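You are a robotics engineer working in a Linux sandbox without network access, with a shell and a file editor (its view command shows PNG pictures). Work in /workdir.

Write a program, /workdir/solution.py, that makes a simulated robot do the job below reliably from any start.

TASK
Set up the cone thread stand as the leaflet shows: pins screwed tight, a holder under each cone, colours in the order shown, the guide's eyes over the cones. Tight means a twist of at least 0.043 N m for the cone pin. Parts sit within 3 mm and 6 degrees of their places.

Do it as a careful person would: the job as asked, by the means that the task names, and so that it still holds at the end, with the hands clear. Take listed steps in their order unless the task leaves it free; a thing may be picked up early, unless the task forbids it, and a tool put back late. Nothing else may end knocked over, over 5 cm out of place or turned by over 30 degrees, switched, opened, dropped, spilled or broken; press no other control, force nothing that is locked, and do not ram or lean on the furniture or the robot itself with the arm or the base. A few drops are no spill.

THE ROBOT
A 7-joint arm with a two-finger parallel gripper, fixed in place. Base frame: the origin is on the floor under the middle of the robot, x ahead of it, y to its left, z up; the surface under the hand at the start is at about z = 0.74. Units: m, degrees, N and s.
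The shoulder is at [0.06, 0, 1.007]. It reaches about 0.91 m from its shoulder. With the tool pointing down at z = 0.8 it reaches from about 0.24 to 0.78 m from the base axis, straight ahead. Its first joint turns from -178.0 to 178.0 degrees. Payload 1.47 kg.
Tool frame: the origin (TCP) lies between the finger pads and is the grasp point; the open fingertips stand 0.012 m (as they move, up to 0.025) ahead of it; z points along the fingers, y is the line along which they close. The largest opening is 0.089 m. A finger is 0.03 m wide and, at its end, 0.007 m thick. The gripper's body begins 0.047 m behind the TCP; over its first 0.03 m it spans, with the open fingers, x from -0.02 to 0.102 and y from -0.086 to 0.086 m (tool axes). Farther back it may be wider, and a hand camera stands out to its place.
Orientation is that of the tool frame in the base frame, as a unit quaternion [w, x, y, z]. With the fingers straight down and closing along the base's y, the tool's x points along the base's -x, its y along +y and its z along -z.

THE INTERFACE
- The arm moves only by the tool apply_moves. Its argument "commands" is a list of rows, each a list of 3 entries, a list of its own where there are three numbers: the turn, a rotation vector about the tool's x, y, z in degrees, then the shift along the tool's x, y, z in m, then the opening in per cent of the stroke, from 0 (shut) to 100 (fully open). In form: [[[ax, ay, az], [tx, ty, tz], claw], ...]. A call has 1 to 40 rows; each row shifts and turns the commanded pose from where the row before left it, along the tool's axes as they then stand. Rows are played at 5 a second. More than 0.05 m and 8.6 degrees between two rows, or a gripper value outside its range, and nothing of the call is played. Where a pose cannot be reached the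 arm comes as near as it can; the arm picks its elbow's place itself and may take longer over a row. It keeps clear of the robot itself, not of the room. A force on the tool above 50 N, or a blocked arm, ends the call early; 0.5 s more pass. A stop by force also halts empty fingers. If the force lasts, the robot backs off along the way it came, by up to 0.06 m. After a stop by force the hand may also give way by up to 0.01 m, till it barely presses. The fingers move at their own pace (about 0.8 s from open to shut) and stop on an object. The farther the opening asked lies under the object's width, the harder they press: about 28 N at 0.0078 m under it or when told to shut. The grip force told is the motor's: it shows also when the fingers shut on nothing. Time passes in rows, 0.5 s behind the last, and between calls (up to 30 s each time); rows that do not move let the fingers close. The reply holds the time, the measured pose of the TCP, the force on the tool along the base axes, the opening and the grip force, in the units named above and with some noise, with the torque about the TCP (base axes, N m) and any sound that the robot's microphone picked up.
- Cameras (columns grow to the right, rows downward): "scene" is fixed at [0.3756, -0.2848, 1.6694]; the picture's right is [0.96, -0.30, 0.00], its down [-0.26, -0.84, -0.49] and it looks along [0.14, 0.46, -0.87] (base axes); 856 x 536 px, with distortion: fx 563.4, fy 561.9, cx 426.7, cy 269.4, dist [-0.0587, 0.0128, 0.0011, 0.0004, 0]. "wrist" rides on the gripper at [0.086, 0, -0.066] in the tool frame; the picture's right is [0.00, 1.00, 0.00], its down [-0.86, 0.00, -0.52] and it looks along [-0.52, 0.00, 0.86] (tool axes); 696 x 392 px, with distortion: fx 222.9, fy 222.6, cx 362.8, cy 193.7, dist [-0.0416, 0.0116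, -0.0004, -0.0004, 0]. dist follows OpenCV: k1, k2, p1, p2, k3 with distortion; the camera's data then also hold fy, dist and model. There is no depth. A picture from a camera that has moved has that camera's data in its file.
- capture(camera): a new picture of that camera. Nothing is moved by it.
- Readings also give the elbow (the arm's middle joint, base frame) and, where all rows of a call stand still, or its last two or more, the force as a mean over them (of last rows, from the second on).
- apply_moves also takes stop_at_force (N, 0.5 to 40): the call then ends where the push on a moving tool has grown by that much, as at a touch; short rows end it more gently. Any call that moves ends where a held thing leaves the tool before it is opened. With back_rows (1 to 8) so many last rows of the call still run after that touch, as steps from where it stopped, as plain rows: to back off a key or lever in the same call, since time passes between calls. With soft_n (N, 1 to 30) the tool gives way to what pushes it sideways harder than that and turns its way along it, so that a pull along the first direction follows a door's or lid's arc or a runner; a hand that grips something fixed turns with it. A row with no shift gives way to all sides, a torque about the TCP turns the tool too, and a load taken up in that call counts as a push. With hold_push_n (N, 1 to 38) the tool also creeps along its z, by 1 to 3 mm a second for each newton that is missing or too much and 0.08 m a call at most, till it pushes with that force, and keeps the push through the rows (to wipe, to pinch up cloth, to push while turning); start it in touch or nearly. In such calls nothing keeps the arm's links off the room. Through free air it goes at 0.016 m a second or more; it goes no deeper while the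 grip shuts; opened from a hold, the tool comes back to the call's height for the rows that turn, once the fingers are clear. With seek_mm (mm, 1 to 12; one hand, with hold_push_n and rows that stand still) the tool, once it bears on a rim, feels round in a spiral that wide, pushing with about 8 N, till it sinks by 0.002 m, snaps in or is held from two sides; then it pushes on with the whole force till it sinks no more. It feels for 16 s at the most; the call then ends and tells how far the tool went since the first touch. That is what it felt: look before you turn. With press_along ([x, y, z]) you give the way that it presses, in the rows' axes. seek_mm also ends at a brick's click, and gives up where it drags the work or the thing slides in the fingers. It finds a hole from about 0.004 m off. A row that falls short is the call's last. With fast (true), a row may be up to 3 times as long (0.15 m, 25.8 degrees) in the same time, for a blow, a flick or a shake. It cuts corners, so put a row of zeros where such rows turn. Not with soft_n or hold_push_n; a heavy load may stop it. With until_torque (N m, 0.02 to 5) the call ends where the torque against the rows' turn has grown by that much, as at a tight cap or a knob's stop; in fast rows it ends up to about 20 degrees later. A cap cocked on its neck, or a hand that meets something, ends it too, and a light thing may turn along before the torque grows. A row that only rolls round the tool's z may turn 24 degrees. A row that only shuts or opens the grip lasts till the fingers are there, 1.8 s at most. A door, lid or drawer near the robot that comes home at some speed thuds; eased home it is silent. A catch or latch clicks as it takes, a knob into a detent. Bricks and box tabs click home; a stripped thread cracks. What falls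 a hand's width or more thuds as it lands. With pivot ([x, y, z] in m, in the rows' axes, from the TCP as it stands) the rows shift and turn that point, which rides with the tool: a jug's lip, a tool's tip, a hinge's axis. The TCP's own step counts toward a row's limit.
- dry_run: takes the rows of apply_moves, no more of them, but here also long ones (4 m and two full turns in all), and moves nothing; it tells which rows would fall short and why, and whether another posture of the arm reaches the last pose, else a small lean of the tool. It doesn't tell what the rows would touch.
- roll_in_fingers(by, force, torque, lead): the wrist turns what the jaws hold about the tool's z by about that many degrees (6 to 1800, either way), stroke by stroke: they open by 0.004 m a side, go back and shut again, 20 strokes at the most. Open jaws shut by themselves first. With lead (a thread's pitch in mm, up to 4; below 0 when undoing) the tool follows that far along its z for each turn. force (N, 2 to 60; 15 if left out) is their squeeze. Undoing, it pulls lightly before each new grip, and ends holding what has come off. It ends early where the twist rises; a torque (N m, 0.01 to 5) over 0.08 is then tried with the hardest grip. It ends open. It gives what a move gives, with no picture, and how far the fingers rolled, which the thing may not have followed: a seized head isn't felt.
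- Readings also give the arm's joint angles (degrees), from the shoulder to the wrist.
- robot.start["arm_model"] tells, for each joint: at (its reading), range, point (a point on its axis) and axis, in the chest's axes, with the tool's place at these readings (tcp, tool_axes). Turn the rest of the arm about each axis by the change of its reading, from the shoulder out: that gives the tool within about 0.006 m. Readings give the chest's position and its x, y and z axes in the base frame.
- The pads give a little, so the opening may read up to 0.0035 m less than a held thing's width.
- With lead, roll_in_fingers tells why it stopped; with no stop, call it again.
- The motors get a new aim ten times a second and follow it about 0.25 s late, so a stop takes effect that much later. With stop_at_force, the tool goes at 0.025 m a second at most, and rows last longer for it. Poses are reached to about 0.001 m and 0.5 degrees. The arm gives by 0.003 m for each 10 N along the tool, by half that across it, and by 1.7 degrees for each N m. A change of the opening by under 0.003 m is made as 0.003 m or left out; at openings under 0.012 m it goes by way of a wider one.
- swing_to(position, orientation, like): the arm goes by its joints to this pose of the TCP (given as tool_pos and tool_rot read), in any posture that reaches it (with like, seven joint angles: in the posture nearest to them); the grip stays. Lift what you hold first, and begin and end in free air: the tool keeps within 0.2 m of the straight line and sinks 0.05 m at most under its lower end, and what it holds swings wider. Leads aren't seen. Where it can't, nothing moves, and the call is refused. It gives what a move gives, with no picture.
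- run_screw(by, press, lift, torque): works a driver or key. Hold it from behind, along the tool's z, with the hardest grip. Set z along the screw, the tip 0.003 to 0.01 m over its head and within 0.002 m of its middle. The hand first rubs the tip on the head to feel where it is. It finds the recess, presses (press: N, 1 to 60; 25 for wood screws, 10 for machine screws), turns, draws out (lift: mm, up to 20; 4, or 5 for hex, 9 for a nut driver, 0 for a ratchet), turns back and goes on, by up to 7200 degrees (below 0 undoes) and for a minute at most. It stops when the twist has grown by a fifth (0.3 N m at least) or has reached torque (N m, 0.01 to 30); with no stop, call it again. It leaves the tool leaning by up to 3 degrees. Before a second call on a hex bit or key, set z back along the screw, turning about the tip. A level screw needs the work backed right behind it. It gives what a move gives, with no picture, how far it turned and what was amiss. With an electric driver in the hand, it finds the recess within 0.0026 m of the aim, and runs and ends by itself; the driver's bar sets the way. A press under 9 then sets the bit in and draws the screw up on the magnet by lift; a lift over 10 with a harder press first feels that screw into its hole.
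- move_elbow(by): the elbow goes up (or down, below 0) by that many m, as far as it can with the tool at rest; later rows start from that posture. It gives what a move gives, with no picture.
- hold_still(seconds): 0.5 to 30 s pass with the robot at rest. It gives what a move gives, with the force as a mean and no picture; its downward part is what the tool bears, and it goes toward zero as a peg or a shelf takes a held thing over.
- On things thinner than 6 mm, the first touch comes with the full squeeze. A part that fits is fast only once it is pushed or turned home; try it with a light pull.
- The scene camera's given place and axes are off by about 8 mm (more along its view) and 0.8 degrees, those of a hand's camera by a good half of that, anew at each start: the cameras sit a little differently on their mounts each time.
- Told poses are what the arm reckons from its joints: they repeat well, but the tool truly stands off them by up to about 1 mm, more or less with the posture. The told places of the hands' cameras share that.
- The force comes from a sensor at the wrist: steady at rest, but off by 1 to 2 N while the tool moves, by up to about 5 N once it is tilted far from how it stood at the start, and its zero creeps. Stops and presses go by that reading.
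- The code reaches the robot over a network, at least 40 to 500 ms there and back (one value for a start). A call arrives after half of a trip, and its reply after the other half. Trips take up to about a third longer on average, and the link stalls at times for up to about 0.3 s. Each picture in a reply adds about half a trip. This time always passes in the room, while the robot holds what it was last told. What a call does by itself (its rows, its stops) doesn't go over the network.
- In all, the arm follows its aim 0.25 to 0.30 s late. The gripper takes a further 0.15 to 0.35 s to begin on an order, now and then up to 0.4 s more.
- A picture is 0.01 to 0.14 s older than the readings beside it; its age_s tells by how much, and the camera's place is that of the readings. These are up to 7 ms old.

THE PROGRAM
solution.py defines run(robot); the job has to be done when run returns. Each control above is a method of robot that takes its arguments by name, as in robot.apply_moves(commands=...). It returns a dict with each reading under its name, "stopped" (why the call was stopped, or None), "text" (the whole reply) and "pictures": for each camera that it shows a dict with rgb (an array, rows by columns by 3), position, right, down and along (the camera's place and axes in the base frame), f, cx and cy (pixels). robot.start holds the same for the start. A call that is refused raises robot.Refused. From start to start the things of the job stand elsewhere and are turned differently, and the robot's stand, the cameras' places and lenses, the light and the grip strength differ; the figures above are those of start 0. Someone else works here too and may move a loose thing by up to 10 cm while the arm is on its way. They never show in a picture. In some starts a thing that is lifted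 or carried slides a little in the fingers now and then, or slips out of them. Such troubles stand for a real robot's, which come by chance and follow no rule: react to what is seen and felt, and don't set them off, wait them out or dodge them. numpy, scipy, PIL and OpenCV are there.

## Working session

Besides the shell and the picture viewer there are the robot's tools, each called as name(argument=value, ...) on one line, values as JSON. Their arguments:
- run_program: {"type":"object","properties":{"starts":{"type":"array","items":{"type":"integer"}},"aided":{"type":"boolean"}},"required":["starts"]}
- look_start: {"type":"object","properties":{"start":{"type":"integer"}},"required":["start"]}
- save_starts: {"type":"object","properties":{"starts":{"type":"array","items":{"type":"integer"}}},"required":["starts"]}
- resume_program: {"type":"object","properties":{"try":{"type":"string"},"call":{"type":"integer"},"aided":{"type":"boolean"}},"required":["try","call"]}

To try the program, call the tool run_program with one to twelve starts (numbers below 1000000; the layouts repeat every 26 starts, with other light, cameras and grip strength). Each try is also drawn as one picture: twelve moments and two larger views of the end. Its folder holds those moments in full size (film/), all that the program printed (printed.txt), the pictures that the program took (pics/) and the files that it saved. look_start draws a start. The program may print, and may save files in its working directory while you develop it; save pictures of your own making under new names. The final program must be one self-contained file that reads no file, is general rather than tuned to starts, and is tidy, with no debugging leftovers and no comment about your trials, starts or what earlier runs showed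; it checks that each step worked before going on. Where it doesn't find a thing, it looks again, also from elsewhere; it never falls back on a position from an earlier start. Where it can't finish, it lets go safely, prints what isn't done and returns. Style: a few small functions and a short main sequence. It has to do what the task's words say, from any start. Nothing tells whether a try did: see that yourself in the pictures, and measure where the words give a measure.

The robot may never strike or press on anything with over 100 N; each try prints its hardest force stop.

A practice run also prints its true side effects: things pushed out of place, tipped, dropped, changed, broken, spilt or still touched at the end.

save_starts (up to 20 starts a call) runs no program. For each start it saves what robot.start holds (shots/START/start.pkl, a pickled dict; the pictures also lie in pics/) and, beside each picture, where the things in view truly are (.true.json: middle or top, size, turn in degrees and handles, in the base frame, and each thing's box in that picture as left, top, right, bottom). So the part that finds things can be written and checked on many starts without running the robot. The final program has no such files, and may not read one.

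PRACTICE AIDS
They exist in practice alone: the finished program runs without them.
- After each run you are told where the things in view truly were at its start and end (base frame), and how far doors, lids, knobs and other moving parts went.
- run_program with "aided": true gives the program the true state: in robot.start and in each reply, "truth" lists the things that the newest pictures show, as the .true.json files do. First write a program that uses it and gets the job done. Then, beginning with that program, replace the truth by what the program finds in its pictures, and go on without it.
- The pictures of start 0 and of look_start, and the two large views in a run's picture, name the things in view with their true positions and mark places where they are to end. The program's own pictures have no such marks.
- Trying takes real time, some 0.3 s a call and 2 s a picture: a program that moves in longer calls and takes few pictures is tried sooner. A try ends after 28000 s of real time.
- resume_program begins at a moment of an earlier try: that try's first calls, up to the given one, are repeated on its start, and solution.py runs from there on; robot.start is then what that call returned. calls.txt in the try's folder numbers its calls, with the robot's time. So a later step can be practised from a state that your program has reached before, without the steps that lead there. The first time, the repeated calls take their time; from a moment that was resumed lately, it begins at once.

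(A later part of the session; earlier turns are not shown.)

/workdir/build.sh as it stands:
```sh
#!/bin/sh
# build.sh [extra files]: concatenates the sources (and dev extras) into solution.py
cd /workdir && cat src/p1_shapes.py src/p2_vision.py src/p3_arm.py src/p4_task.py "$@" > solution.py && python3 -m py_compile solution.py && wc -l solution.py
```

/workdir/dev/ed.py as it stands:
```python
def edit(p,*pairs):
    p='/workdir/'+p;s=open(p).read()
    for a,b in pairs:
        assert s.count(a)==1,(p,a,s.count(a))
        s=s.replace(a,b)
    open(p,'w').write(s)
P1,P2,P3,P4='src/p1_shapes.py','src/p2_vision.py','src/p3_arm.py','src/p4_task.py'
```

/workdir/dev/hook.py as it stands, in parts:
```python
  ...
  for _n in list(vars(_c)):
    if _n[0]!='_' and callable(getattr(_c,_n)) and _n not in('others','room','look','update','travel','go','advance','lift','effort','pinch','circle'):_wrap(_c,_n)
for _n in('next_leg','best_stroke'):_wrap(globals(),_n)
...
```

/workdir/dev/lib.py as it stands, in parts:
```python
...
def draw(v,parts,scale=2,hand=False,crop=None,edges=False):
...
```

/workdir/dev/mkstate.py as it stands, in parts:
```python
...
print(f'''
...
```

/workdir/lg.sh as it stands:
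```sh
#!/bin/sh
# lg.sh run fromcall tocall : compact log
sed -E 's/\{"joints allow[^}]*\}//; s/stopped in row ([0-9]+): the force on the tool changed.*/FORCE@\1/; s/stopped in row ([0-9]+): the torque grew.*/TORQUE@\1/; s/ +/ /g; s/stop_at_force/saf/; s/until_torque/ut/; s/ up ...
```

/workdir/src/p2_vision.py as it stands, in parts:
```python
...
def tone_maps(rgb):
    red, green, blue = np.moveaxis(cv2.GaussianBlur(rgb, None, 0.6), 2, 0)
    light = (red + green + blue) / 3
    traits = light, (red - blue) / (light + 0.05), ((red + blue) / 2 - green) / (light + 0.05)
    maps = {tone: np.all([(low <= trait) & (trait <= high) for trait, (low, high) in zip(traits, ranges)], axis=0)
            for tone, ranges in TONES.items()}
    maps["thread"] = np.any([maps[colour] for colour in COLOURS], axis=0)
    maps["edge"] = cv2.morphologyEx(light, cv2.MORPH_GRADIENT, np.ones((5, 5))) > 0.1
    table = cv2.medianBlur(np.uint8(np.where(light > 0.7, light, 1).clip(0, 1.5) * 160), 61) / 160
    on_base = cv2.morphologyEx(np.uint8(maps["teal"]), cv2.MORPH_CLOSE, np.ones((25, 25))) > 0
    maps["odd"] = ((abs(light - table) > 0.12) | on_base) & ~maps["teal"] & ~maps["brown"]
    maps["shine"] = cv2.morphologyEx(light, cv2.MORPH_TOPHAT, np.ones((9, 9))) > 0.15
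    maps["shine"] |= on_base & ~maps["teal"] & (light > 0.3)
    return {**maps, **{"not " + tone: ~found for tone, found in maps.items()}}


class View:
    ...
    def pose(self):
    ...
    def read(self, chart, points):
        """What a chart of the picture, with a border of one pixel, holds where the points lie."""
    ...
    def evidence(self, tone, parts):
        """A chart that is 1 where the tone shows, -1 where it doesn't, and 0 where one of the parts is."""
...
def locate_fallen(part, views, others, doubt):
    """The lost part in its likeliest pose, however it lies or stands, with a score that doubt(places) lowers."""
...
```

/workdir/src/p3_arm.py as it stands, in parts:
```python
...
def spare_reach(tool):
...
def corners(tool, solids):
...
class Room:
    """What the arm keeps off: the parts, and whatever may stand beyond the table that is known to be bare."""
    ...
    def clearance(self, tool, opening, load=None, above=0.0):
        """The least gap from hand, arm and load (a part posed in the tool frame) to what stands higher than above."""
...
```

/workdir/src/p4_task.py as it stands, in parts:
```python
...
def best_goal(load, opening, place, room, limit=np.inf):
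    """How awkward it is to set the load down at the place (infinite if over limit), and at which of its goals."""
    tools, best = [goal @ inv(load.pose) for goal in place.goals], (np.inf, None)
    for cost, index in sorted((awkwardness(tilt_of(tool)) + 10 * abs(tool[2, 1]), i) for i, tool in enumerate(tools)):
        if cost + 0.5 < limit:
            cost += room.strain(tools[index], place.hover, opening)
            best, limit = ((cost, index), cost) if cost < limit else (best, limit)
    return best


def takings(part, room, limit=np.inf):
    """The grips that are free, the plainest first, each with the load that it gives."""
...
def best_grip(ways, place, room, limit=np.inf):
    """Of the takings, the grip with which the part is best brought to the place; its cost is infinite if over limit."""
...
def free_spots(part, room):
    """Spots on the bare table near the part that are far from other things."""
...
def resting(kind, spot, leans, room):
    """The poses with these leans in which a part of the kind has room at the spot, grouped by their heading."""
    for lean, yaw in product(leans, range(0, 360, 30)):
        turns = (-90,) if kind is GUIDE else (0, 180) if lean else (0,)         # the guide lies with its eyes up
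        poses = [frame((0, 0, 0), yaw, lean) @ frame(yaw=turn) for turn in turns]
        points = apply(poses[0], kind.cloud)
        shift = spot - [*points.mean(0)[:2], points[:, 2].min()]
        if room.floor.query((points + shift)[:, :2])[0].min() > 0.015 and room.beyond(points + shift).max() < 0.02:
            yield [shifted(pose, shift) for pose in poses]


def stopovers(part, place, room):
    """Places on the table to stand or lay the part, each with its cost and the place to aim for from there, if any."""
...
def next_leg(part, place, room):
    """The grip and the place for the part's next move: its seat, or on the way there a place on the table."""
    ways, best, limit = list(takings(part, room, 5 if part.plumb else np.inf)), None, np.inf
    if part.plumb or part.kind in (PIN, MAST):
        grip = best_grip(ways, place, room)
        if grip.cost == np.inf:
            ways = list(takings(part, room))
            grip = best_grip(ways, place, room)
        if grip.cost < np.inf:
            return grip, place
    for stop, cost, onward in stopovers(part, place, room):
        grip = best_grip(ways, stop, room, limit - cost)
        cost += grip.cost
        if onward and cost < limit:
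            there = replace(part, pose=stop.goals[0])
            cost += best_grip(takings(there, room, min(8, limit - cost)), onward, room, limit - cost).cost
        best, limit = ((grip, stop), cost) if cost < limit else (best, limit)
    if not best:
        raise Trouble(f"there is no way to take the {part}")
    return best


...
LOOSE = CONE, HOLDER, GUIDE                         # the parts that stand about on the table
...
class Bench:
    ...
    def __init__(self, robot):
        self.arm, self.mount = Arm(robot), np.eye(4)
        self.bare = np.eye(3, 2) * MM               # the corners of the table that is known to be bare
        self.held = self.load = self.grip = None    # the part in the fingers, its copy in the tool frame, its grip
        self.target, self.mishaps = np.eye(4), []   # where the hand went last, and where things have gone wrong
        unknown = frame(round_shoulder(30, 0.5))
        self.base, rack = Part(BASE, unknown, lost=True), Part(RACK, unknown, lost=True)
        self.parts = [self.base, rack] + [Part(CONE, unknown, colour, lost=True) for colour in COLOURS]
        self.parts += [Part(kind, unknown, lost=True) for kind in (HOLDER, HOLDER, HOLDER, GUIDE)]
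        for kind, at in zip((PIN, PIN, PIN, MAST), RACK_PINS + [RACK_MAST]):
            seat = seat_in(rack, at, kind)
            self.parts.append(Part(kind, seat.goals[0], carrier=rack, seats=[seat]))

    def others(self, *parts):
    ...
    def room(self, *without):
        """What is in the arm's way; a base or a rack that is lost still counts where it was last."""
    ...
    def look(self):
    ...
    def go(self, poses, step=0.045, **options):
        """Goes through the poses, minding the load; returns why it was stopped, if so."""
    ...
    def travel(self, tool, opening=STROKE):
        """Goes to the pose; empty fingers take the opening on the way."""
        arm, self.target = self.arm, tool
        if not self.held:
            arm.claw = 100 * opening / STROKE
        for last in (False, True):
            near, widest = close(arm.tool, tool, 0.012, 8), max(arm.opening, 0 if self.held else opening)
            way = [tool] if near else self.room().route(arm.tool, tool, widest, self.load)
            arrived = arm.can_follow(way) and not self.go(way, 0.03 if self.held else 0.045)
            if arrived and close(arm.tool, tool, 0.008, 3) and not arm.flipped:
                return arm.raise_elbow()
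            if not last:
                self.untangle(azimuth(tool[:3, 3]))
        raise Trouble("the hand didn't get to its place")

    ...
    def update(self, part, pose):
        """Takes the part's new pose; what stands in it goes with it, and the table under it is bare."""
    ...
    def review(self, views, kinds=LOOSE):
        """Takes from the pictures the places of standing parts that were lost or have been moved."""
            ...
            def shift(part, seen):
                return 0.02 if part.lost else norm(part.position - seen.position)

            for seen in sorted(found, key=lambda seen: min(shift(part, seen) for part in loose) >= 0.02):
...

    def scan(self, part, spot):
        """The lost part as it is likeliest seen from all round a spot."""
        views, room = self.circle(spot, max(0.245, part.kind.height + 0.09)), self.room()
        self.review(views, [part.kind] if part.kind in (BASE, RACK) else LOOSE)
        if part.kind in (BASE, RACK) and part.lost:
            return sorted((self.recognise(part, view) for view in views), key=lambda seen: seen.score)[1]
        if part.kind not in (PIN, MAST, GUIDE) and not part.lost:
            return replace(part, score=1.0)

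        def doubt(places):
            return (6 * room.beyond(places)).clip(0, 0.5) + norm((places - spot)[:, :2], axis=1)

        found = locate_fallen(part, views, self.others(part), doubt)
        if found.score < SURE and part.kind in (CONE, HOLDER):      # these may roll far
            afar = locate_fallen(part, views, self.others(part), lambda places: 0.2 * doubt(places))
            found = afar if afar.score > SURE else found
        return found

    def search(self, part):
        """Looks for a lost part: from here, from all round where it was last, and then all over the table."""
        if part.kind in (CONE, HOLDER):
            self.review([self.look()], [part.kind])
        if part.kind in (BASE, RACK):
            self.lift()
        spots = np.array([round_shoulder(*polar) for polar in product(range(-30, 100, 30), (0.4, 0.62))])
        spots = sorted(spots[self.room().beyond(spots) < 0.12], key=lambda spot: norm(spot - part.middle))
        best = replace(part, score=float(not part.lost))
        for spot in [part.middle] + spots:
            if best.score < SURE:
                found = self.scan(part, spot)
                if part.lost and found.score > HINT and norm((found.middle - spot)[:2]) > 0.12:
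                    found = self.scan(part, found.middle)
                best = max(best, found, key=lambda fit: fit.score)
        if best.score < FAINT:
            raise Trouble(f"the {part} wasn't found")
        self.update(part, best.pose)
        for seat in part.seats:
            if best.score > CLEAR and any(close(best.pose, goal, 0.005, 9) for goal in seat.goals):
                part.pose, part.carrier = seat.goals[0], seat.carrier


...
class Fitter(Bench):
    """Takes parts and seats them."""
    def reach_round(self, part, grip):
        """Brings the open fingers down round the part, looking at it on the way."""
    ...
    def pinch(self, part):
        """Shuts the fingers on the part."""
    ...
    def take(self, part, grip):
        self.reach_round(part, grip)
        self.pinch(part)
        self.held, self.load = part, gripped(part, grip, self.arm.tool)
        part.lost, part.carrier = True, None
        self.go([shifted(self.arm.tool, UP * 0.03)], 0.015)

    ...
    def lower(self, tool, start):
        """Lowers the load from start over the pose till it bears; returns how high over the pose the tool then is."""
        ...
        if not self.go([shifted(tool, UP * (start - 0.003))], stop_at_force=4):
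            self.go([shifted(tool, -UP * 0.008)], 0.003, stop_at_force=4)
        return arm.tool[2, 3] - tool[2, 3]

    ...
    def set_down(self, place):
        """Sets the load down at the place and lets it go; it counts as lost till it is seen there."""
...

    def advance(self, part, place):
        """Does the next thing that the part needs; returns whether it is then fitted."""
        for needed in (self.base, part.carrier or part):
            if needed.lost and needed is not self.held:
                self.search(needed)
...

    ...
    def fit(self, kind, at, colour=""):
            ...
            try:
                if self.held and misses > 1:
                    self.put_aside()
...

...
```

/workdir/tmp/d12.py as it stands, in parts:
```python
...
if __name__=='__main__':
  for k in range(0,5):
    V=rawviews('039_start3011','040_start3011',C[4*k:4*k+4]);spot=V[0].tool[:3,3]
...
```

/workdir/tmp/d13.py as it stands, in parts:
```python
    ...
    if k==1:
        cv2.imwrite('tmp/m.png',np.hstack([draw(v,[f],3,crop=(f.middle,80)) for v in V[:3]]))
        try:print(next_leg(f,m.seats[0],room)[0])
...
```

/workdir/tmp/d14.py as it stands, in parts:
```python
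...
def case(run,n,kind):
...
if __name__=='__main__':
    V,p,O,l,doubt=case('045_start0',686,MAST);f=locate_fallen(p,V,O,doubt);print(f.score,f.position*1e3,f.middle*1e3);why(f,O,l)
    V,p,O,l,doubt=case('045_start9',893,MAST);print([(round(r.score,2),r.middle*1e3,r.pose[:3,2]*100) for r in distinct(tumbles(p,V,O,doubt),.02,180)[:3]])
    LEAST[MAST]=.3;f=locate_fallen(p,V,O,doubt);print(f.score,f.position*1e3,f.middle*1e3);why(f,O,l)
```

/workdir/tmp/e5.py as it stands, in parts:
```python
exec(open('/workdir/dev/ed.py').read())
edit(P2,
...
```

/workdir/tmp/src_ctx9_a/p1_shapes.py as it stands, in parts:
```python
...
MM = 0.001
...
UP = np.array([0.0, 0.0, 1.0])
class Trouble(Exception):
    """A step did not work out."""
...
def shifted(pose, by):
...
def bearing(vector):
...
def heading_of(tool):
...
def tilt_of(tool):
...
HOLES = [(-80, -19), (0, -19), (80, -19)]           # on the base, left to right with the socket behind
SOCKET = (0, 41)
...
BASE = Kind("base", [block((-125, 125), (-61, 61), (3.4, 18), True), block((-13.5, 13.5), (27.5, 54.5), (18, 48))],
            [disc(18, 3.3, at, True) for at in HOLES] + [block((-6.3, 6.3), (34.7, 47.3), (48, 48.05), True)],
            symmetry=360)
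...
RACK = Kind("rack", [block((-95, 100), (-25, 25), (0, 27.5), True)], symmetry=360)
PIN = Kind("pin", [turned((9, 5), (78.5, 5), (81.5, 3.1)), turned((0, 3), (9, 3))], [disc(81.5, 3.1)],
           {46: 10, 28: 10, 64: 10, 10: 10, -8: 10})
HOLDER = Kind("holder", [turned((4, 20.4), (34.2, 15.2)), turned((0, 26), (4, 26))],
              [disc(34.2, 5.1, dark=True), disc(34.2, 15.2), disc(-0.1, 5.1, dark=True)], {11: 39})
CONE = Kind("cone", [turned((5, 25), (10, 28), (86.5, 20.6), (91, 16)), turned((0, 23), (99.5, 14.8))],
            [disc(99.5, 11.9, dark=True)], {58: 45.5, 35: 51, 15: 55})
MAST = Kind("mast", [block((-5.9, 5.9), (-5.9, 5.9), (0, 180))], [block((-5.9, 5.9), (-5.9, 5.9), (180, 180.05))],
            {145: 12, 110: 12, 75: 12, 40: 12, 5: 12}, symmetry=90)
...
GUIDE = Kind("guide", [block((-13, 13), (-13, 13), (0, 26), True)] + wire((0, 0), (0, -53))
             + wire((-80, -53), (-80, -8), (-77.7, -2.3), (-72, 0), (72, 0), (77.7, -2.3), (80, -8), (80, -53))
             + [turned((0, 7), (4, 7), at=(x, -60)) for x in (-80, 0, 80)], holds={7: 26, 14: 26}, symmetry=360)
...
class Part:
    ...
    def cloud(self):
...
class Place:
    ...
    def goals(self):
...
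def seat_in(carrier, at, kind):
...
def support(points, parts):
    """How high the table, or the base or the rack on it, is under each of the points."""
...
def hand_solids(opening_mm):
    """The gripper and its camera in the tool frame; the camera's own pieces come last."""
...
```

```bash
cd /workdir && export OMP_NUM_THREADS=1 && cat > tmp/d15.py <<'E'
exec(open('/workdir/tmp/d14.py').read().rsplit("if __na"+"me",1)[0])
V,p,O,l,doubt=case('045_start0',686,MAST);f=locate_fallen(p,V,O,doubt);room=Room(O,np.vstack([l['bare'],f.cloud[:,:2]]));place=seat_in(O[0],SOCKET,MAST)
ways=list(takings(f,room));print([(g.turn,g.tilt,g.level,round(g.cost,1)) for g,_ in ways])
S=list(stopovers(f,place,room));print(len(S),[s*1e3 for s in free_spots(f,room)])
n=0
for stop,cost,on in S:
    if not stop.poses:continue
    g=best_grip(ways,stop,room);there=replace(f,pose=stop.goals[0])
    if g.cost<np.inf and n<12:
        n+=1;g2=best_grip(takings(there,room),on,room);print(there.middle*1e3,round(bearing(there.pose[:3,2])),round(g.cost,1),(g2.turn,g2.tilt,g2.level,round(g2.cost,1)))
V,p,O,l,doubt=case('045_start9',893,MAST)
ims=[]
for v in V:
    ims.append(np.hstack([cv2.cvtColor(np.uint8((v.evidence(t,O)+1)*127),cv2.COLOR_GRAY2BGR)[1:-1,1:-1][40:300,200:540] for t in('odd','edge')]+[draw(v,[],1)[40:300,200:540]]))
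cv2.imwrite('tmp/m.png',np.vstack(ims[:3]))
E
python3 tmp/d15.py
```

```text
[(0, 0, 0.005, np.float64(7.2)), (180, 0, 0.005, np.float64(6.6)), (0, 0, 0.005, np.float64(12.7)), (180, 0, 0.005, np.float64(12.1)), (180, 15, 0.005, np.float64(15.1)), (0, -15, 0.005, np.float64(15.7))]
38 [array([520., -80., 740.]), array([600., -80., 740.]), array([460., 220., 740.]), array([460., 140., 740.]), array([480., -20., 740.])]
```

View /workdir/tmp/m.png

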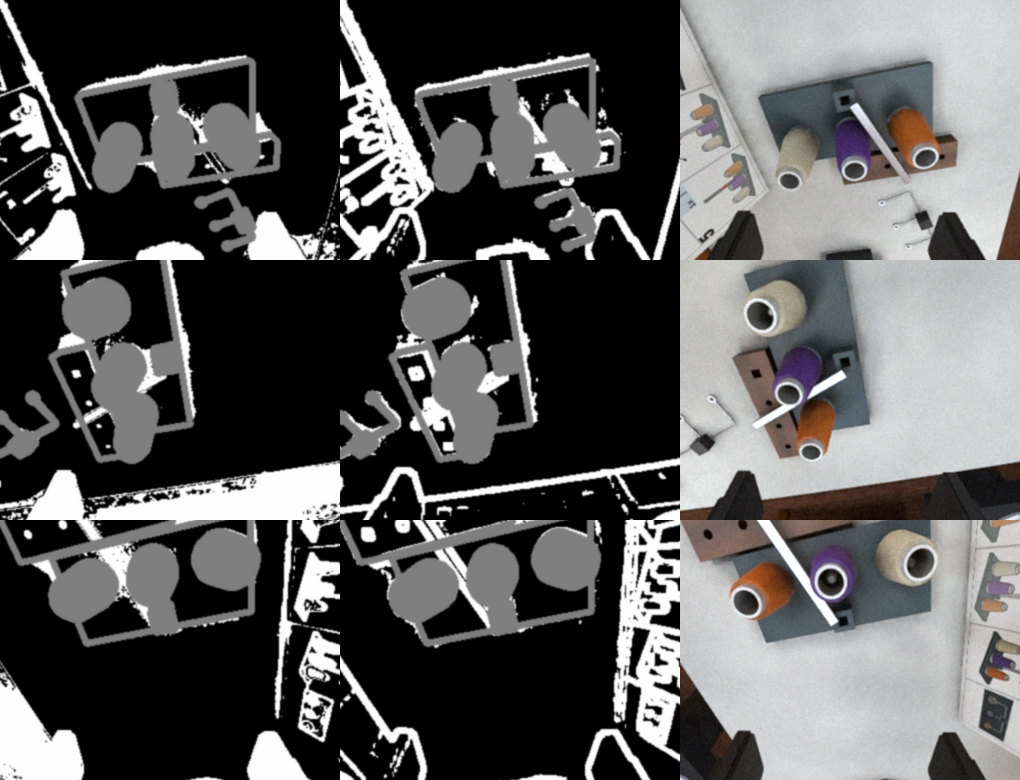

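```bash
cd /workdir && export OMP_NUM_THREADS=1 && python3 - <<'E'
exec(open('/workdir/dev/ed.py').read())
edit(P4,
("        shift = spot - [*points.mean(0)[:2], points[:, 2].min()]\n",
 "        shift = spot - [*points.mean(0)[:2], points[:, 2].min() - 0.003]        # the fingertips may touch down first\n"),
('''    """The grip and the place for the part's next move: its seat, or on the way there a place on the table."""
''','''    """The grip and the place for the part's next move, if there is one: to its seat, or else onto the table."""
'''),
("    if part.plumb or part.kind in (PIN, MAST):\n        grip = best_grip(ways, place, room)","    if place and (part.plumb or part.kind in (PIN, MAST)):\n        grip = best_grip(ways, place, room)"),
('''    if not best:
        raise Trouble(f"there is no way to take the {part}")
    return best
''','''    return best
'''),
("                return 0.02 if part.lost else norm(part.position - seen.position)\n",
 "                apart = norm(part.position - seen.position)\n                return 0.02 + 0.01 * apart if part.lost else apart\n"),
('''    def advance(self, part, place):
        """Does the next thing that the part needs; returns whether it is then fitted."""
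        for needed in (self.base, part.carrier or part):
''','''    def pick(self, part, place):
        """Takes the part, or else a loose one that is in its way; returns where that is to go."""
        cloud = KDTree(part.cloud)
        gaps = {other: cloud.query(other.cloud)[0].min() for other in self.others(part)
                if other.kind in LOOSE and not other.carrier}
        for chosen in [part] + [other for other in sorted(gaps, key=gaps.get) if gaps[other] < 0.08]:
            leg = next_leg(chosen, place if chosen is part else None, self.room(chosen))
            if leg:
                self.take(chosen, leg[0])
                return leg[1]
        raise Trouble(f"there is no way to take the {part}")

    def advance(self, part, place):
        """Does the next thing that the part needs; returns whether it is then fitted."""
        for needed in (self.base, self.handled, part.carrier or part):
'''),
('''        if not self.held:
            grip, place = next_leg(part, place, self.room(part))
            self.take(part, grip)
        self.set_down(place)
        return False
''','''        self.set_down(place if self.held else self.pick(part, place))
        part.lost = not part.carrier                # it may have leant on what was moved
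        return False
'''),
("                if self.held and misses > 1:","                if self.held and (misses > 1 or self.held is not part):"),
('''        self.reach_round(part, grip)
        self.pinch(part)
        self.held, self.load =''','''        self.handled = part
        self.reach_round(part, grip)
        self.pinch(part)
        self.held, self.load ='''),
('''        self.parts = [self.base, rack] + [''','''        self.handled = self.base                    # the part that the hand went for last
        self.parts = [self.base, rack] + ['''),
('''        if part.kind not in (PIN, MAST, GUIDE) and not part.lost:
''','''        if (part.kind in (BASE, RACK) or self.trusts(part)) and not part.lost:
'''),
('''        if part.kind in (CONE, HOLDER):
            self.review([self.look()], [part.kind])
''','''        if self.trusts(part):
            self.review([self.look()], [part.kind])
'''),
('''    def scan(self, part, spot):
''','''    def trusts(self, part):
        """Whether a part that looks upright is taken for that; it may be leaning if it has given much trouble."""
        return part.kind in (CONE, HOLDER) and len(self.mishaps) < 3

    def scan(self, part, spot):
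'''))
edit(P2,('''    maps["odd"] = ((abs(light - table) > 0.12) | on_base) & ~maps["teal"] & ~maps["brown"]
''',''),('''    maps["shine"] |= on_base & ~maps["teal"] & (light > 0.3)
''','''    maps["shine"] |= on_base & ~maps["teal"] & (light > 0.3)
    maps["odd"] = ((abs(light - table) > 0.12) | on_base | maps["shine"]) & ~maps["teal"] & ~maps["brown"]
'''))
edit('dev/hook.py',("'pinch','circle')","'pinch','circle','trusts','pick')"))
E
awk 'length>120' src/*.py; grep -n "def set_down" -A12 src/p4_task.py; python3 dev/t2.py mast | cut -c1-90; sed -i 's/^ims=\[\]/print([(round(r.score,2),r.middle*1e3) for r in distinct(tumbles(p,V,O,doubt),.02,180)[:3]]);sys.exit()/' tmp/d15.py; python3 tmp/d15.py; sed -i 's/range(0,5)/range(0,3)/' tmp/d12.py; python3 tmp/d12.py | grep doubt
```

```text
474:    def set_down(self, place):
475-        """Sets the load down at the place and lets it go; it counts as lost till it is seen there."""
476-        part, goal = self.held, self.aim(place)
477-        if place.carrier:
478-            self.seat(goal @ inv(self.load.pose), place)
479-        else:
480-            self.lower(goal @ inv(self.load.pose), place.hover)
481-        self.let_go()
482-        part.pose = goal
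483-        if place.carrier and (part.kind is PIN or self.sits(part)):
484-            part.lost, part.carrier = False, place.carrier
485-
486-    def sits(self, part):
ok  11.0 mast 99 fallen | 0.66 [1. 0. 1.] 100 y36 2s
ok  12.3 mast 0 fallen | 0.70 [-0. -1.  0.] 180 y125 1s
ok  14.3 mast 90 fallen | 0.87 [-1. -0.  0.] 90 y2 2s
ok  16.6 mast 90 fallen | 0.80 [-1. -3.  0.] 90 y-89 2s
ok  17.1 mast 90 fallen | 0.74 [-1.  1.  0.] 90 y-163 2s
ok  8.4 mast 0 fallen | 0.76 [-1. -0.  2.] 180 y-108 2s
[(0, 0, 0.005, np.float64(7.2)), (180, 0, 0.005, np.float64(6.6)), (0, 0, 0.005, np.float64(12.7)), (180, 0, 0.005, np.float64(12.1)), (180, 15, 0.005, np.float64(15.5)), (0, -15, 0.005, np.float64(16.1))]
38 [array([520., -80., 740.]), array([600., -80., 740.]), array([460., 220., 740.]), array([460., 140., 740.]), array([480., -20., 740.])]
[(np.float64(0.83), array([553.3, 427.3, 787.6])), (np.float64(0.75), array([583.6, 377.9, 847.3])), (np.float64(0.64), array([552.4, 403.3, 848.3]))]
0 [ 619.1  349.5 1009.5] doubt [25.9] [(np.float64(0.79), array([425.1, 361.3, 760.4])), (np.float64(0.71), array([592.1, 439.2, 771.3])), (np.float64(0.63), array([658.8, 436.9, 830.3]))]
1 [ 597.   309.7 1010. ] doubt [24.4] [(np.float64(1.03), array([425.3, 361.3, 758.7])), (np.float64(0.68), array([454.1, 357.5, 757.9])), (np.float64(0.67), array([579.5, 444.1, 764. ]))]
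2 [ 407.2  201.5 1010.7] doubt [22.3] [(np.float64(0.87), array([420.5, 361.9, 759.3])), (np.float64(0.81), array([433.8, 341.3, 767.3])), (np.float64(0.73), array([408.8, 349.7, 775.3]))]
```

```bash
cd /workdir && export OMP_NUM_THREADS=1 && cat > tmp/d16.py <<'E'
exec(open('/workdir/tmp/d14.py').read().rsplit("if __na"+"me",1)[0])
V,p,O,l,doubt=case('045_start0',686,MAST);f=locate_fallen(p,V,O,doubt);room=Room(O,np.vstack([l['bare'],f.cloud[:,:2]]));place=seat_in(O[0],SOCKET,MAST)
ways=list(takings(f,room));g,ld=ways[1];print(ld.pose*1e3)
for stop,cost,on in [s for s in stopovers(f,place,room) if s[0].poses][:6]:
  for G in stop.goals:
    T=G@inv(ld.pose);pts=corners(T,hand_solids(round(g.opening/MM)))
    print(T[:3,3]*1e3,round(heading_of(T)),round(tilt_of(T),1),round(spare_reach(T),3),round(room.clearance(T,g.opening),4),round((pts[:,2]-support(pts,O)).min(),4))
E
python3 tmp/d16.py
```

```text
[[  141.7     0.   -989.9    21.1]
 [    0.  -1000.      0.      0. ]
 [ -989.9     0.   -141.7    20.8]
 [    0.      0.      0.   1000. ]]
[456.4 -79.9 731.3] 0 -171.9 -1.0 -0.3184 -0.2622
[456.4 -79.9 766.5] 180 8.1 -1.0 0.0147 0.0004
[ 464.9 -111.7  731.3] 30 -171.9 0.003 -0.3129 -0.2622
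[ 464.9 -111.7  766.5] -150 8.1 0.22 0.0147 0.0004
[ 488.1 -135.   731.3] 60 -171.9 0.001 -0.3078 -0.2622
[ 488.1 -135.   766.5] -120 8.1 0.233 0.0178 0.0004
[ 519.9 -143.6  731.3] 90 -171.9 -0.003 -0.3034 -0.2622
[ 519.9 -143.6  766.5] -90 8.1 0.248 0.0147 0.0004
[ 551.7 -135.1  731.3] 120 -171.9 -0.008 -0.2998 -0.2622
[ 551.7 -135.1  766.5] -60 8.1 0.238 0.0147 0.0004
[ 575.  -111.9  731.3] 150 -171.9 -0.011 -0.2979 -0.2622
[ 575.  -111.9  766.5] -30 8.1 0.23 0.05 0.0004
```

```bash
cd /workdir && export OMP_NUM_THREADS=1 && python3 - <<'E'
exec(open('/workdir/dev/ed.py').read())
edit(P4,("points[:, 2].min() - 0.003]","points[:, 2].min() - 0.005]"),("self.go([shifted(tool, -UP * 0.008)], 0.003, stop_at_force=4)","self.go([shifted(tool, -UP * 0.013)], 0.003, stop_at_force=4)"))
E
cat > tmp/d17.py <<'E'
exec(open('/workdir/tmp/d14.py').read().rsplit("if __na"+"me",1)[0])
for run,n,kind in (('045_start0',686,MAST),('045_start2',466,HOLDER),('045_start3',450,HOLDER),('045_start7',427,HOLDER)):
    V,p,O,l,doubt=case(run,n,kind);f=locate_fallen(p,V,O,doubt);b=Fitter(FakeRobot);b.parts=O+[f];b.base=O[0];b.bare=l['bare'];b.update(f,f.pose)
    b.take=lambda q,g:print('   take',q,q.position*1e3,g);t=time.time()
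    place=seat_in(O[0],SOCKET if kind is MAST else HOLES[1],kind);pl=b.pick(f,place);print(run,pl.goals[0][:3,3]*1e3,round(time.time()-t))
    if kind is HOLDER:
        q=min((o for o in O if o.kind in LOOSE and not o.carrier),key=lambda o:norm(o.middle-f.middle));q.pose=pl.goals[0];pl=b.pick(f,place);print('  then',pl.goals[0][:3,3]*1e3)
E
python3 tmp/d17.py; sed -n 1,200p dev/sim.py | grep -n "def \|class " 
```

```text
   take mast [732.6 194.  746. ] Grip(turn=180, tilt=0, level=0.005, width=0.012, opening=0.04, skew=0, cost=np.float64(7.401019278335676))
045_start0 [460.1 307.4 750.9] 16
   take cream cone [229.5 436.  740. ] Grip(turn=75, tilt=0, level=0.058, width=0.0455, opening=0.0735, skew=0, cost=np.float64(1.1078343708222227))
045_start2 [159.9 460.1 745. ] 2
   take holder [265.7 487.  765.6] Grip(turn=165, tilt=45, level=0.011, width=0.039, opening=0.067, skew=0, cost=np.float64(7.464809715974502))
  then [359.6 320.2 745. ]
   take purple cone [425.7 364.7 740. ] Grip(turn=45, tilt=0, level=0.058, width=0.0455, opening=0.0735, skew=0, cost=np.float64(1.120782793743919))
045_start3 [419.9 240.1 745. ] 2
   take holder [479.9 326.7 765.6] Grip(turn=180, tilt=0, level=0.011, width=0.039, opening=0.067, skew=0, cost=np.float64(2.6569758160619963))
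  then [685.7  69.8 770.5]
   take holder [505.8  -6.3 740. ] Grip(turn=270, tilt=0, level=0.011, width=0.039, opening=0.067, skew=0, cost=np.float64(2.0867920728535174))
045_start7 [419.6 -39.8 745. ] 1
   take holder [485.1  38.2 765.6] Grip(turn=0, tilt=-30, level=0.011, width=0.039, opening=0.067, skew=0, cost=np.float64(5.737236568852014))
  then [539.6   0.2 745. ]
5:class KArm(Arm):
6:    def __init__(s,b):
9:    def follow(s,poses,step=.045,**o):
20:    def grip(s,o): s.claw=100*o/STROKE;s.w=o or s.b.grip.width;s.t+=1.5
21:    def raise_elbow(s):pass
23:    def can_follow(s,p):return True
24:class KFit(Fitter):
25:    def __init__(s,T):
30:    def look(s):return None
31:    def review(s,*a):pass
32:    def confirm(s,*a,**k):pass
33:    def check_load(s,v):pass
34:    def sits(s,p):return True
35:    def search(s,p):
38:    def pinch(s,p):s.pinched=p;s.arm.grip(0)
39:    def lower(s,tool,start):s.go([tool]);return 0
40:    def seat(s,tool,place):s.go([tool])
41:    def take(s,part,grip):
43:    def set_down(s,place):
45:    def screw(s,pin):
47:def layout(n):
```

```bash
cd /workdir && export OMP_NUM_THREADS=1 && cat > tmp/multi.py <<'E'
# multi.py run:call:first:last ... : one state file for several resumes, chosen by the start's time
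import sys,subprocess
out=''
for a in sys.argv[1:]:
    r,c,*st=a.split(':');t=float([l for l in open(f'/workdir/runs/{r}/calls.txt') if l.split()[0]==c][0].split()[1])
    code=subprocess.check_output(['python3','dev/mkstate.py',r,c,*st],text=True)
    out+=f'_STATES[{t}]={code!r}\n'
print('_STATES={}\n'+out+'''_run2=run
def run(robot):
    exec(_STATES[min(_STATES,key=lambda t:abs(t-robot.start['t']))],globals());_run2(robot)
''')
E
python3 tmp/multi.py 045_start2:373:4:6 045_start3:437:4:6 045_start7:414:4:6 045_start0:674:9:10 > tmp/state.py && ./build.sh dev/hook.py tmp/state.py; for a in 2:373 3:437 7:414 0:674; do ./lg.sh 045_start${a%:*} ${a#*:} ${a#*:} 100 | head -2;  grep "^${a#*:} " runs/045_start${a%:*}/calls.txt; done
```

```text
1645 solution.py
 762.6 #373 . 4 [263. 481.4 980.9] h47.8 t0.4 F [ 0.1 -0.3 -0.1] M0.000 w67.2 g0 J57,9,11,103,-2,67,
 764.0 #373 !! TROUBLE the holder slipped out 0.79
373 764.0 s apply_moves
 888.2 #437 . 4 [526.3 298.2 980. ] h24.1 t-0.2 F [ 0.2 -1. 0.4] M0.000 w67.1 g0 J29,16,4,95,-1,70,9
 889.7 #437 !! TROUBLE the holder slipped out 0.82
437 889.7 s apply_moves
 821.1 #414 . 4 [539.4 105.6 981.3] h20.0 t-0.2 F [0.6 1.4 0.2] M-0.010 w67.2 g0 J12,4,1,110,-0,66,-
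 822.6 #414 !! TROUBLE the holder slipped out 0.83
414 822.6 s apply_moves
1286.7 #674 . 4 [ 659.5 197.7 1073.6] h1.0 t15.3 F [ 0.1 1.3 -0.1] M-0.050 w40.0 g0 J32,20,-15,80,1,
1288.1 #674 !! TROUBLE the mast slipped out 0.83
674 1288.1 s apply_moves
```

resume_program(try="045_start7", call=414)

```text
start 7: the program ran to its end; ended at 1052 s after 108 calls; force stops 0; side effects: none; picture: runs/046_start7/film.png
truly, at the start (base frame, m): cone stand base middle [0.547, 0.238, 0.764], turned -86.0 degrees; cone holder middle [0.507, 0.0, 0.757], turned 125.0 degrees; thread cone middle [0.434, 0.087, 0.79], turned 88.0 degrees; cone holder middle [0.677, 0.132, 0.757], turned 140.0 degrees; thread cone middle [0.661, -0.056, 0.79], turned 146.0 degrees; cone holder middle [0.365, -0.052, 0.757], turned 178.0 degrees; thread cone middle [0.392, 0.323, 0.79], turned 122.0 degrees; square mast middle [0.6, 0.425, 0.834], turned -90.0 degrees; thread guide middle [0.415, 0.503, 0.753], turned 2.0 degrees; cone pin middle [0.46, 0.425, 0.784], turned -90.0 degrees; cone pin middle [0.505, 0.425, 0.784], turned -90.0 degrees; cone pin middle [0.55, 0.425, 0.784], turned -90.0 degrees; plain roller middle [0.51, -0.16, 0.758], turned -90.0 degrees; leader roller middle [0.518, -0.216, 0.758], turned -90.0 degrees; leader roller middle [0.518, -0.272, 0.758], turned -90.0 degrees; plain roller middle [0.51, -0.328, 0.758], turned -90.0 degrees
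truly, at the end (base frame, m): cone stand base middle [0.547, 0.238, 0.764], turned -86.0 degrees; cone holder middle [0.534, 0.157, 0.775], turned -36.0 degrees; thread cone middle [0.434, 0.087, 0.79], turned 88.0 degrees; cone holder middle [0.522, 0.317, 0.775], turned 128.0 degrees; thread cone middle [0.661, -0.056, 0.79], turned 146.0 degrees; cone holder middle [0.528, 0.237, 0.775], turned 172.0 degrees; thread cone middle [0.392, 0.323, 0.79], turned 122.0 degrees; square mast middle [0.6, 0.425, 0.834], turned -90.0 degrees; thread guide middle [0.415, 0.503, 0.753], turned 2.0 degrees; cone pin middle [0.522, 0.316, 0.79], turned -85.0 degrees; cone pin middle [0.528, 0.237, 0.79], turned -70.0 degrees; cone pin middle [0.534, 0.157, 0.79], turned -71.0 degrees; cone stand leaflet middle [0.851, 0.168, 0.873], turned -85.0 degrees; plain roller middle [0.51, -0.16, 0.758], turned -90.0 degrees
truly, parts that move: pink mailer right inner wall turns from 90 (shut) to 0 (open) degrees: 0 at the start, 0 to 0 on the way, 0 at the end
cpu 44 troubles [(414, 'search holder'), (443, 'search holder'), (444, 'search holder'), (472, 'search holder')]
```

resume_program(try="045_start3", call=437)

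```text
start 3: the program ran to its end; ended at 1099 s after 97 calls; force stops 0; side effects: none; picture: runs/047_start3/film.png
truly, at the start (base frame, m): cone stand base middle [0.572, 0.304, 0.764], turned -93.0 degrees; cone holder middle [0.541, 0.099, 0.757], turned 13.0 degrees; thread cone middle [0.721, 0.287, 0.79], turned 11.0 degrees; cone holder middle [0.426, 0.152, 0.757], turned -119.0 degrees; thread cone middle [0.426, 0.363, 0.79], turned 50.0 degrees; cone holder middle [0.718, 0.026, 0.757], turned -129.0 degrees; thread cone middle [0.565, 0.013, 0.79], turned -71.0 degrees; square mast middle [0.65, 0.475, 0.834], turned -90.0 degrees; thread guide middle [0.62, 0.652, 0.753], turned 176.0 degrees; cone pin middle [0.51, 0.475, 0.784], turned -90.0 degrees; cone pin middle [0.555, 0.475, 0.784], turned -90.0 degrees; cone pin middle [0.6, 0.475, 0.784], turned -90.0 degrees; plain roller middle [0.56, -0.11, 0.758], turned -90.0 degrees; leader roller middle [0.568, -0.166, 0.758], turned -90.0 degrees; leader roller middle [0.568, -0.222, 0.758], turned -90.0 degrees; plain roller middle [0.56, -0.278, 0.758], turned -90.0 degrees
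truly, at the end (base frame, m): cone stand base middle [0.573, 0.304, 0.764], turned -93.0 degrees; cone holder middle [0.55, 0.225, 0.775], turned -15.0 degrees; thread cone middle [0.721, 0.287, 0.79], turned 11.0 degrees; cone holder middle [0.554, 0.305, 0.775], turned 145.0 degrees; thread cone middle [0.42, 0.241, 0.79], turned 35.0 degrees; cone holder middle [0.558, 0.385, 0.775], turned -152.0 degrees; thread cone middle [0.565, 0.013, 0.79], turned -71.0 degrees; square mast middle [0.65, 0.475, 0.834], turned -90.0 degrees; thread guide middle [0.62, 0.652, 0.753], turned 176.0 degrees; cone pin middle [0.558, 0.385, 0.79], turned -94.0 degrees; cone pin middle [0.554, 0.305, 0.79], turned -63.0 degrees; cone pin middle [0.549, 0.225, 0.79], turned -78.0 degrees; cone stand leaflet middle [0.89, 0.363, 0.873], turned -95.0 degrees; plain roller middle [0.56, -0.11, 0.758], turned -90.0 degrees
cpu 42 troubles [(437, 'search holder'), (466, 'search cone'), (467, 'search holder'), (497, 'search holder')]
```

resume_program(try="045_start2", call=373)

```text
start 2: the program ran to its end; ended at 2688 s after 831 calls; force stops 0; side effects: none; picture: runs/048_start2/film.png
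truly, at the start (base frame, m): cone stand base middle [0.212, 0.625, 0.764], turned 133.0 degrees; cone holder middle [0.358, 0.295, 0.757], turned 61.0 degrees; thread cone middle [0.23, 0.435, 0.79], turned -142.0 degrees; cone holder middle [0.368, 0.433, 0.757], turned -10.0 degrees; thread cone middle [0.177, 0.333, 0.79], turned 24.0 degrees; cone holder middle [0.268, 0.74, 0.757], turned 163.0 degrees; thread cone middle [0.402, 0.557, 0.79], turned 13.0 degrees; square mast middle [0.088, 0.76, 0.834], turned -45.0 degrees; thread guide middle [0.037, 0.537, 0.753], turned 79.0 degrees; cone pin middle [-0.011, 0.661, 0.784], turned -45.0 degrees; cone pin middle [0.021, 0.693, 0.784], turned -45.0 degrees; cone pin middle [0.053, 0.725, 0.784], turned -45.0 degrees; plain roller middle [0.439, 0.283, 0.758], turned -45.0 degrees; leader roller middle [0.484, 0.249, 0.758], turned -45.0 degrees; leader roller middle [0.523, 0.209, 0.758], turned -45.0 degrees; plain roller middle [0.557, 0.164, 0.758], turned -45.0 degrees
truly, at the end (base frame, m): cone stand base middle [0.211, 0.625, 0.764], turned 133.0 degrees; cone holder middle [0.28, 0.58, 0.775], turned 74.0 degrees; thread cone middle [0.16, 0.465, 0.79], turned -128.0 degrees; cone holder middle [0.226, 0.638, 0.775], turned 6.0 degrees; thread cone middle [0.177, 0.333, 0.79], turned 24.0 degrees; cone holder middle [0.171, 0.697, 0.775], turned 176.0 degrees; thread cone middle [0.402, 0.557, 0.79], turned 13.0 degrees; square mast middle [0.088, 0.76, 0.834], turned -45.0 degrees; thread guide middle [0.333, 0.377, 0.753], turned 60.0 degrees; cone pin middle [0.28, 0.58, 0.79], turned -36.0 degrees; cone pin middle [0.225, 0.638, 0.79], turned -19.0 degrees; cone pin middle [0.171, 0.697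, 0.79], turned -25.0 degrees; cone stand leaflet middle [0.425, 0.815, 0.873], turned -46.0 degrees
Trying again, as the holder wasn't found.
Trying again, as the holder wasn't found.
Trying again, as the holder wasn't found.
cpu 833 troubles [(373, 'search holder'), (487, 'search cone'), (488, 'search holder'), (607, "the holder wasn't found"), (607, 'search holder'), (738, "the holder wasn't found"), (738, 'search holder'), (875, 'search guide'), (887, 'search holder'), (1008, "the holder wasn't found"), (1008, 'search holder'), (1153, 'search holder')]
```

resume_program(try="045_start0", call=674)

```text
start 0: the program ran to its end; ended at 1557 s after 145 calls; force stops 0; side effects: none; picture: runs/049_start0/film.png
truly, at the start (base frame, m): cone stand base middle [0.616, 0.157, 0.764], turned -89.0 degrees; cone holder middle [0.438, 0.192, 0.757], turned -43.0 degrees; thread cone middle [0.462, 0.02, 0.79], turned -26.0 degrees; cone holder middle [0.697, -0.035, 0.757], turned 73.0 degrees; thread cone middle [0.598, -0.036, 0.79], turned -150.0 degrees; cone holder middle [0.762, 0.109, 0.757], turned -82.0 degrees; thread cone middle [0.492, -0.134, 0.79], turned -65.0 degrees; square mast middle [0.65, 0.375, 0.834], turned -90.0 degrees; thread guide middle [0.584, 0.547, 0.753], turned -81.0 degrees; cone pin middle [0.51, 0.375, 0.784], turned -90.0 degrees; cone pin middle [0.555, 0.375, 0.784], turned -90.0 degrees; cone pin middle [0.6, 0.375, 0.784], turned -90.0 degrees
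truly, at the end (base frame, m): cone stand base middle [0.616, 0.157, 0.764], turned -89.0 degrees; thread cone middle [0.596, 0.236, 0.812], turned -36.0 degrees; cone holder middle [0.598, 0.156, 0.775], turned -1.0 degrees; thread cone middle [0.598, 0.157, 0.812], turned -132.0 degrees; cone holder middle [0.599, 0.077, 0.775], turned -33.0 degrees; thread cone middle [0.599, 0.077, 0.812], turned 99.0 degrees; square mast middle [0.657, 0.158, 0.848], turned -179.0 degrees; thread guide middle [0.584, 0.547, 0.753], turned -81.0 degrees; cone pin middle [0.599, 0.076, 0.79], turned -110.0 degrees; cone stand leaflet middle [0.925, 0.276, 0.873], turned -90.0 degrees
cpu 65 troubles [(674, 'search mast'), (780, 'search mast')]
```

```bash
cd /workdir && ./lg.sh 048_start2 373 1200 150 | grep -E "score|grip\(.*place|TROUBLE| take |next_leg" | sed -E 's/ LOST//; s/\[\] cpu.*//' | awk '{c++} c<=24 || /take|next_leg|TROUBLE/' | cut -c1-130; ./lg.sh 049_start0 674 790 150 | grep -E "score|grip\(.*place" | sed -E 's/ LOST//; s/\[\] cpu.*//' | cut -c1-130
```

```text
 782.4 #386 -> holder[261.9 514. 775.9] y107.7 up92 score 0.23 mid [267.1 497.8 775.4] 
 811.4 #399 -> holder[265.5 487.1 765.7] y105.3 up97 score 0.39 mid [270. 470.7 763.6] 
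 844.9 #412 -> holder[266. 486.7 765.5] y97.4 up106 score 0.36 mid [268.1 470.4 760.8] 
 873.2 #424 -> holder[265.8 487. 765.6] y97.9 up105 score 0.36 mid [268. 470.7 761.1] 
 905.1 #440 -> holder[165.5 344.4 757. ] y143.3 up42 score 0.21 mid [156.4 351.2 769.7] 
 935.4 #455 -> holder[ 70.2 714.8 760.8] y134.5 up111 score 0.29 mid [ 81.3 703.4 754.7] 
 971.2 #471 -> holder[391.7 225.6 767.3] y131.9 up116 score 0.21 mid [401.9 214.2 759.8] 
 971.2 #471 next_leg holder[265.5 487.1 765.7] y105.3 up97 place[224. 637.5 758. ]
 971.2 #471 next_leg creamcone[230.4 434.2 740. ] y0.0 .
 971.2 #471 -> ['grip(turn75 t0 L58 o74 s0 c1.1)', 'place[159.9 460.1 745. ] table y0'] cpu1.8
 971.2 #471 take creamcone[230.4 434.2 740. ] y0.0 grip(turn75 t0 L58 o74 s0 c1.1)
1030.7 #501 -> holder[256.2 476.7 764.5] y-177.9 up98 score 0.11 mid [273.2 477.3 762.1] 
1064.0 #515 -> holder[290.7 526.5 761.5] y115.9 up109 score 0.15 mid [297.8 511.9 755.9] 
1099.5 #530 -> holder[266.2 486.8 765.5] y97.7 up106 score 0.37 mid [268.4 470.5 760.8] 
1126.5 #542 -> holder[263.3 485.3 759.9] y107.6 up96 score 0.22 mid [268.5 469.1 758.1] 
1161.5 #558 -> holder[264.3 486.5 765.5] y96.9 up106 score 0.36 mid [266.3 470.1 760.8] 
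1187.6 #570 -> holder[265.3 483.7 788.2] y88.4 up141 score 0.24 mid [265. 473. 774.8] 
1217.0 #583 -> holder[272.6 485.8 770.1] y150.5 up125 score 0.22 mid [284.8 478.9 760.3] 
1243.9 #595 -> holder[266.2 487.4 765.6] y97.6 up103 score 0.18 mid [268.4 470.9 761.7] 
1273.1 #607 -> holder[391.3 225.8 753.8] y134.0 up92 score 0.10 mid [403.2 213.6 753.1] 
1273.1 #607 !! TROUBLE the holder wasn't found 0.16
1302.8 #621 -> holder[263.8 484.6 758. ] y109.2 up95 score 0.18 mid [269.4 468.5 756.3] 
1332.2 #634 -> holder[264.5 487.2 765.7] y100.8 up101 score 0.46 mid [267.7 470.7 762.6] 
1363.0 #646 -> holder[254.9 455.5 765.7] y-145.4 up98 score 0.19 mid [268.9 465.1 763.5] 
1576.0 #738 !! TROUBLE the holder wasn't found 0.61
1862.2 #858 next_leg holder[101.6 689.2 763. ] y132.4 up83 place[224. 637.5 758. ]
1862.2 #858 next_leg guide[ 13.4 540.2 740. ] y78.5 .
1862.2 #858 take guide[ 13.4 540.2 740. ] y78.5 grip(turn0 t0 L7 o54 s0 c1.1)
2211.0 #1008 !! TROUBLE the holder wasn't found 0.16
2530.2 #1137 next_leg holder[265.5 487.3 765.6] y99.1 up103 place[224. 637.5 758. ]
2530.2 #1137 take holder[265.5 487.3 765.6] y99.1 up103 grip(turn165 t45 L11 o67 s0 c7.7)
2595.0 #1165 next_leg holder[ 43.3 523.6 742.2] y1.3 place[224. 637.5 758. ]
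2595.0 #1165 take holder[ 43.3 523.6 742.2] y1.3 grip(turn105 t0 L11 o67 s0 c2.3)
2642.5 #1184 next_leg holder[268.9 741.9 740. ] y0.0 place[169.9 696.3 758. ]
2642.5 #1184 take holder[268.9 741.9 740. ] y0.0 grip(turn75 t15 L11 o67 s0 c3.1)
1306.3 #686 -> mast[735.8 193.1 750.1] y-115.2 up84 score 0.27 mid [697.6 112.2 759.9] 
1326.1 #698 -> mast[685.8 344.5 763.2] y-177.5 up87 score 0.21 mid [596. 340.5 767.7] 
1349.3 #711 -> mast[728.9 191.3 753.1] y-105.3 up90 score 0.37 mid [705.2 104.5 753.5] 
1374.3 #727 -> mast[543.8 269.1 745.9] y-88.3 up87 score 0.15 mid [546.4 179.3 750.6] 
1395.0 #739 -> mast[ 475.7 -142. 916.3] y92.3 up166 score 0.23 mid [ 476.6 -163.2 828.8] 
1414.4 #751 -> mast[ 650.4 -195.1 758.8] y0.3 up94 score 0.23 mid [ 560.7 -195.5 752.4] 
1435.1 #765 -> mast[ 583.7 -191. 750.2] y7.1 up91 score 0.18 mid [ 494.4 -202.1 748. ] 
1435.1 #765 -> ['grip(turn180 t0 L5 o40 s0 c9.1)', 'place[460.1 247.4 750.9] table up90 y-90'] cpu18.1
```

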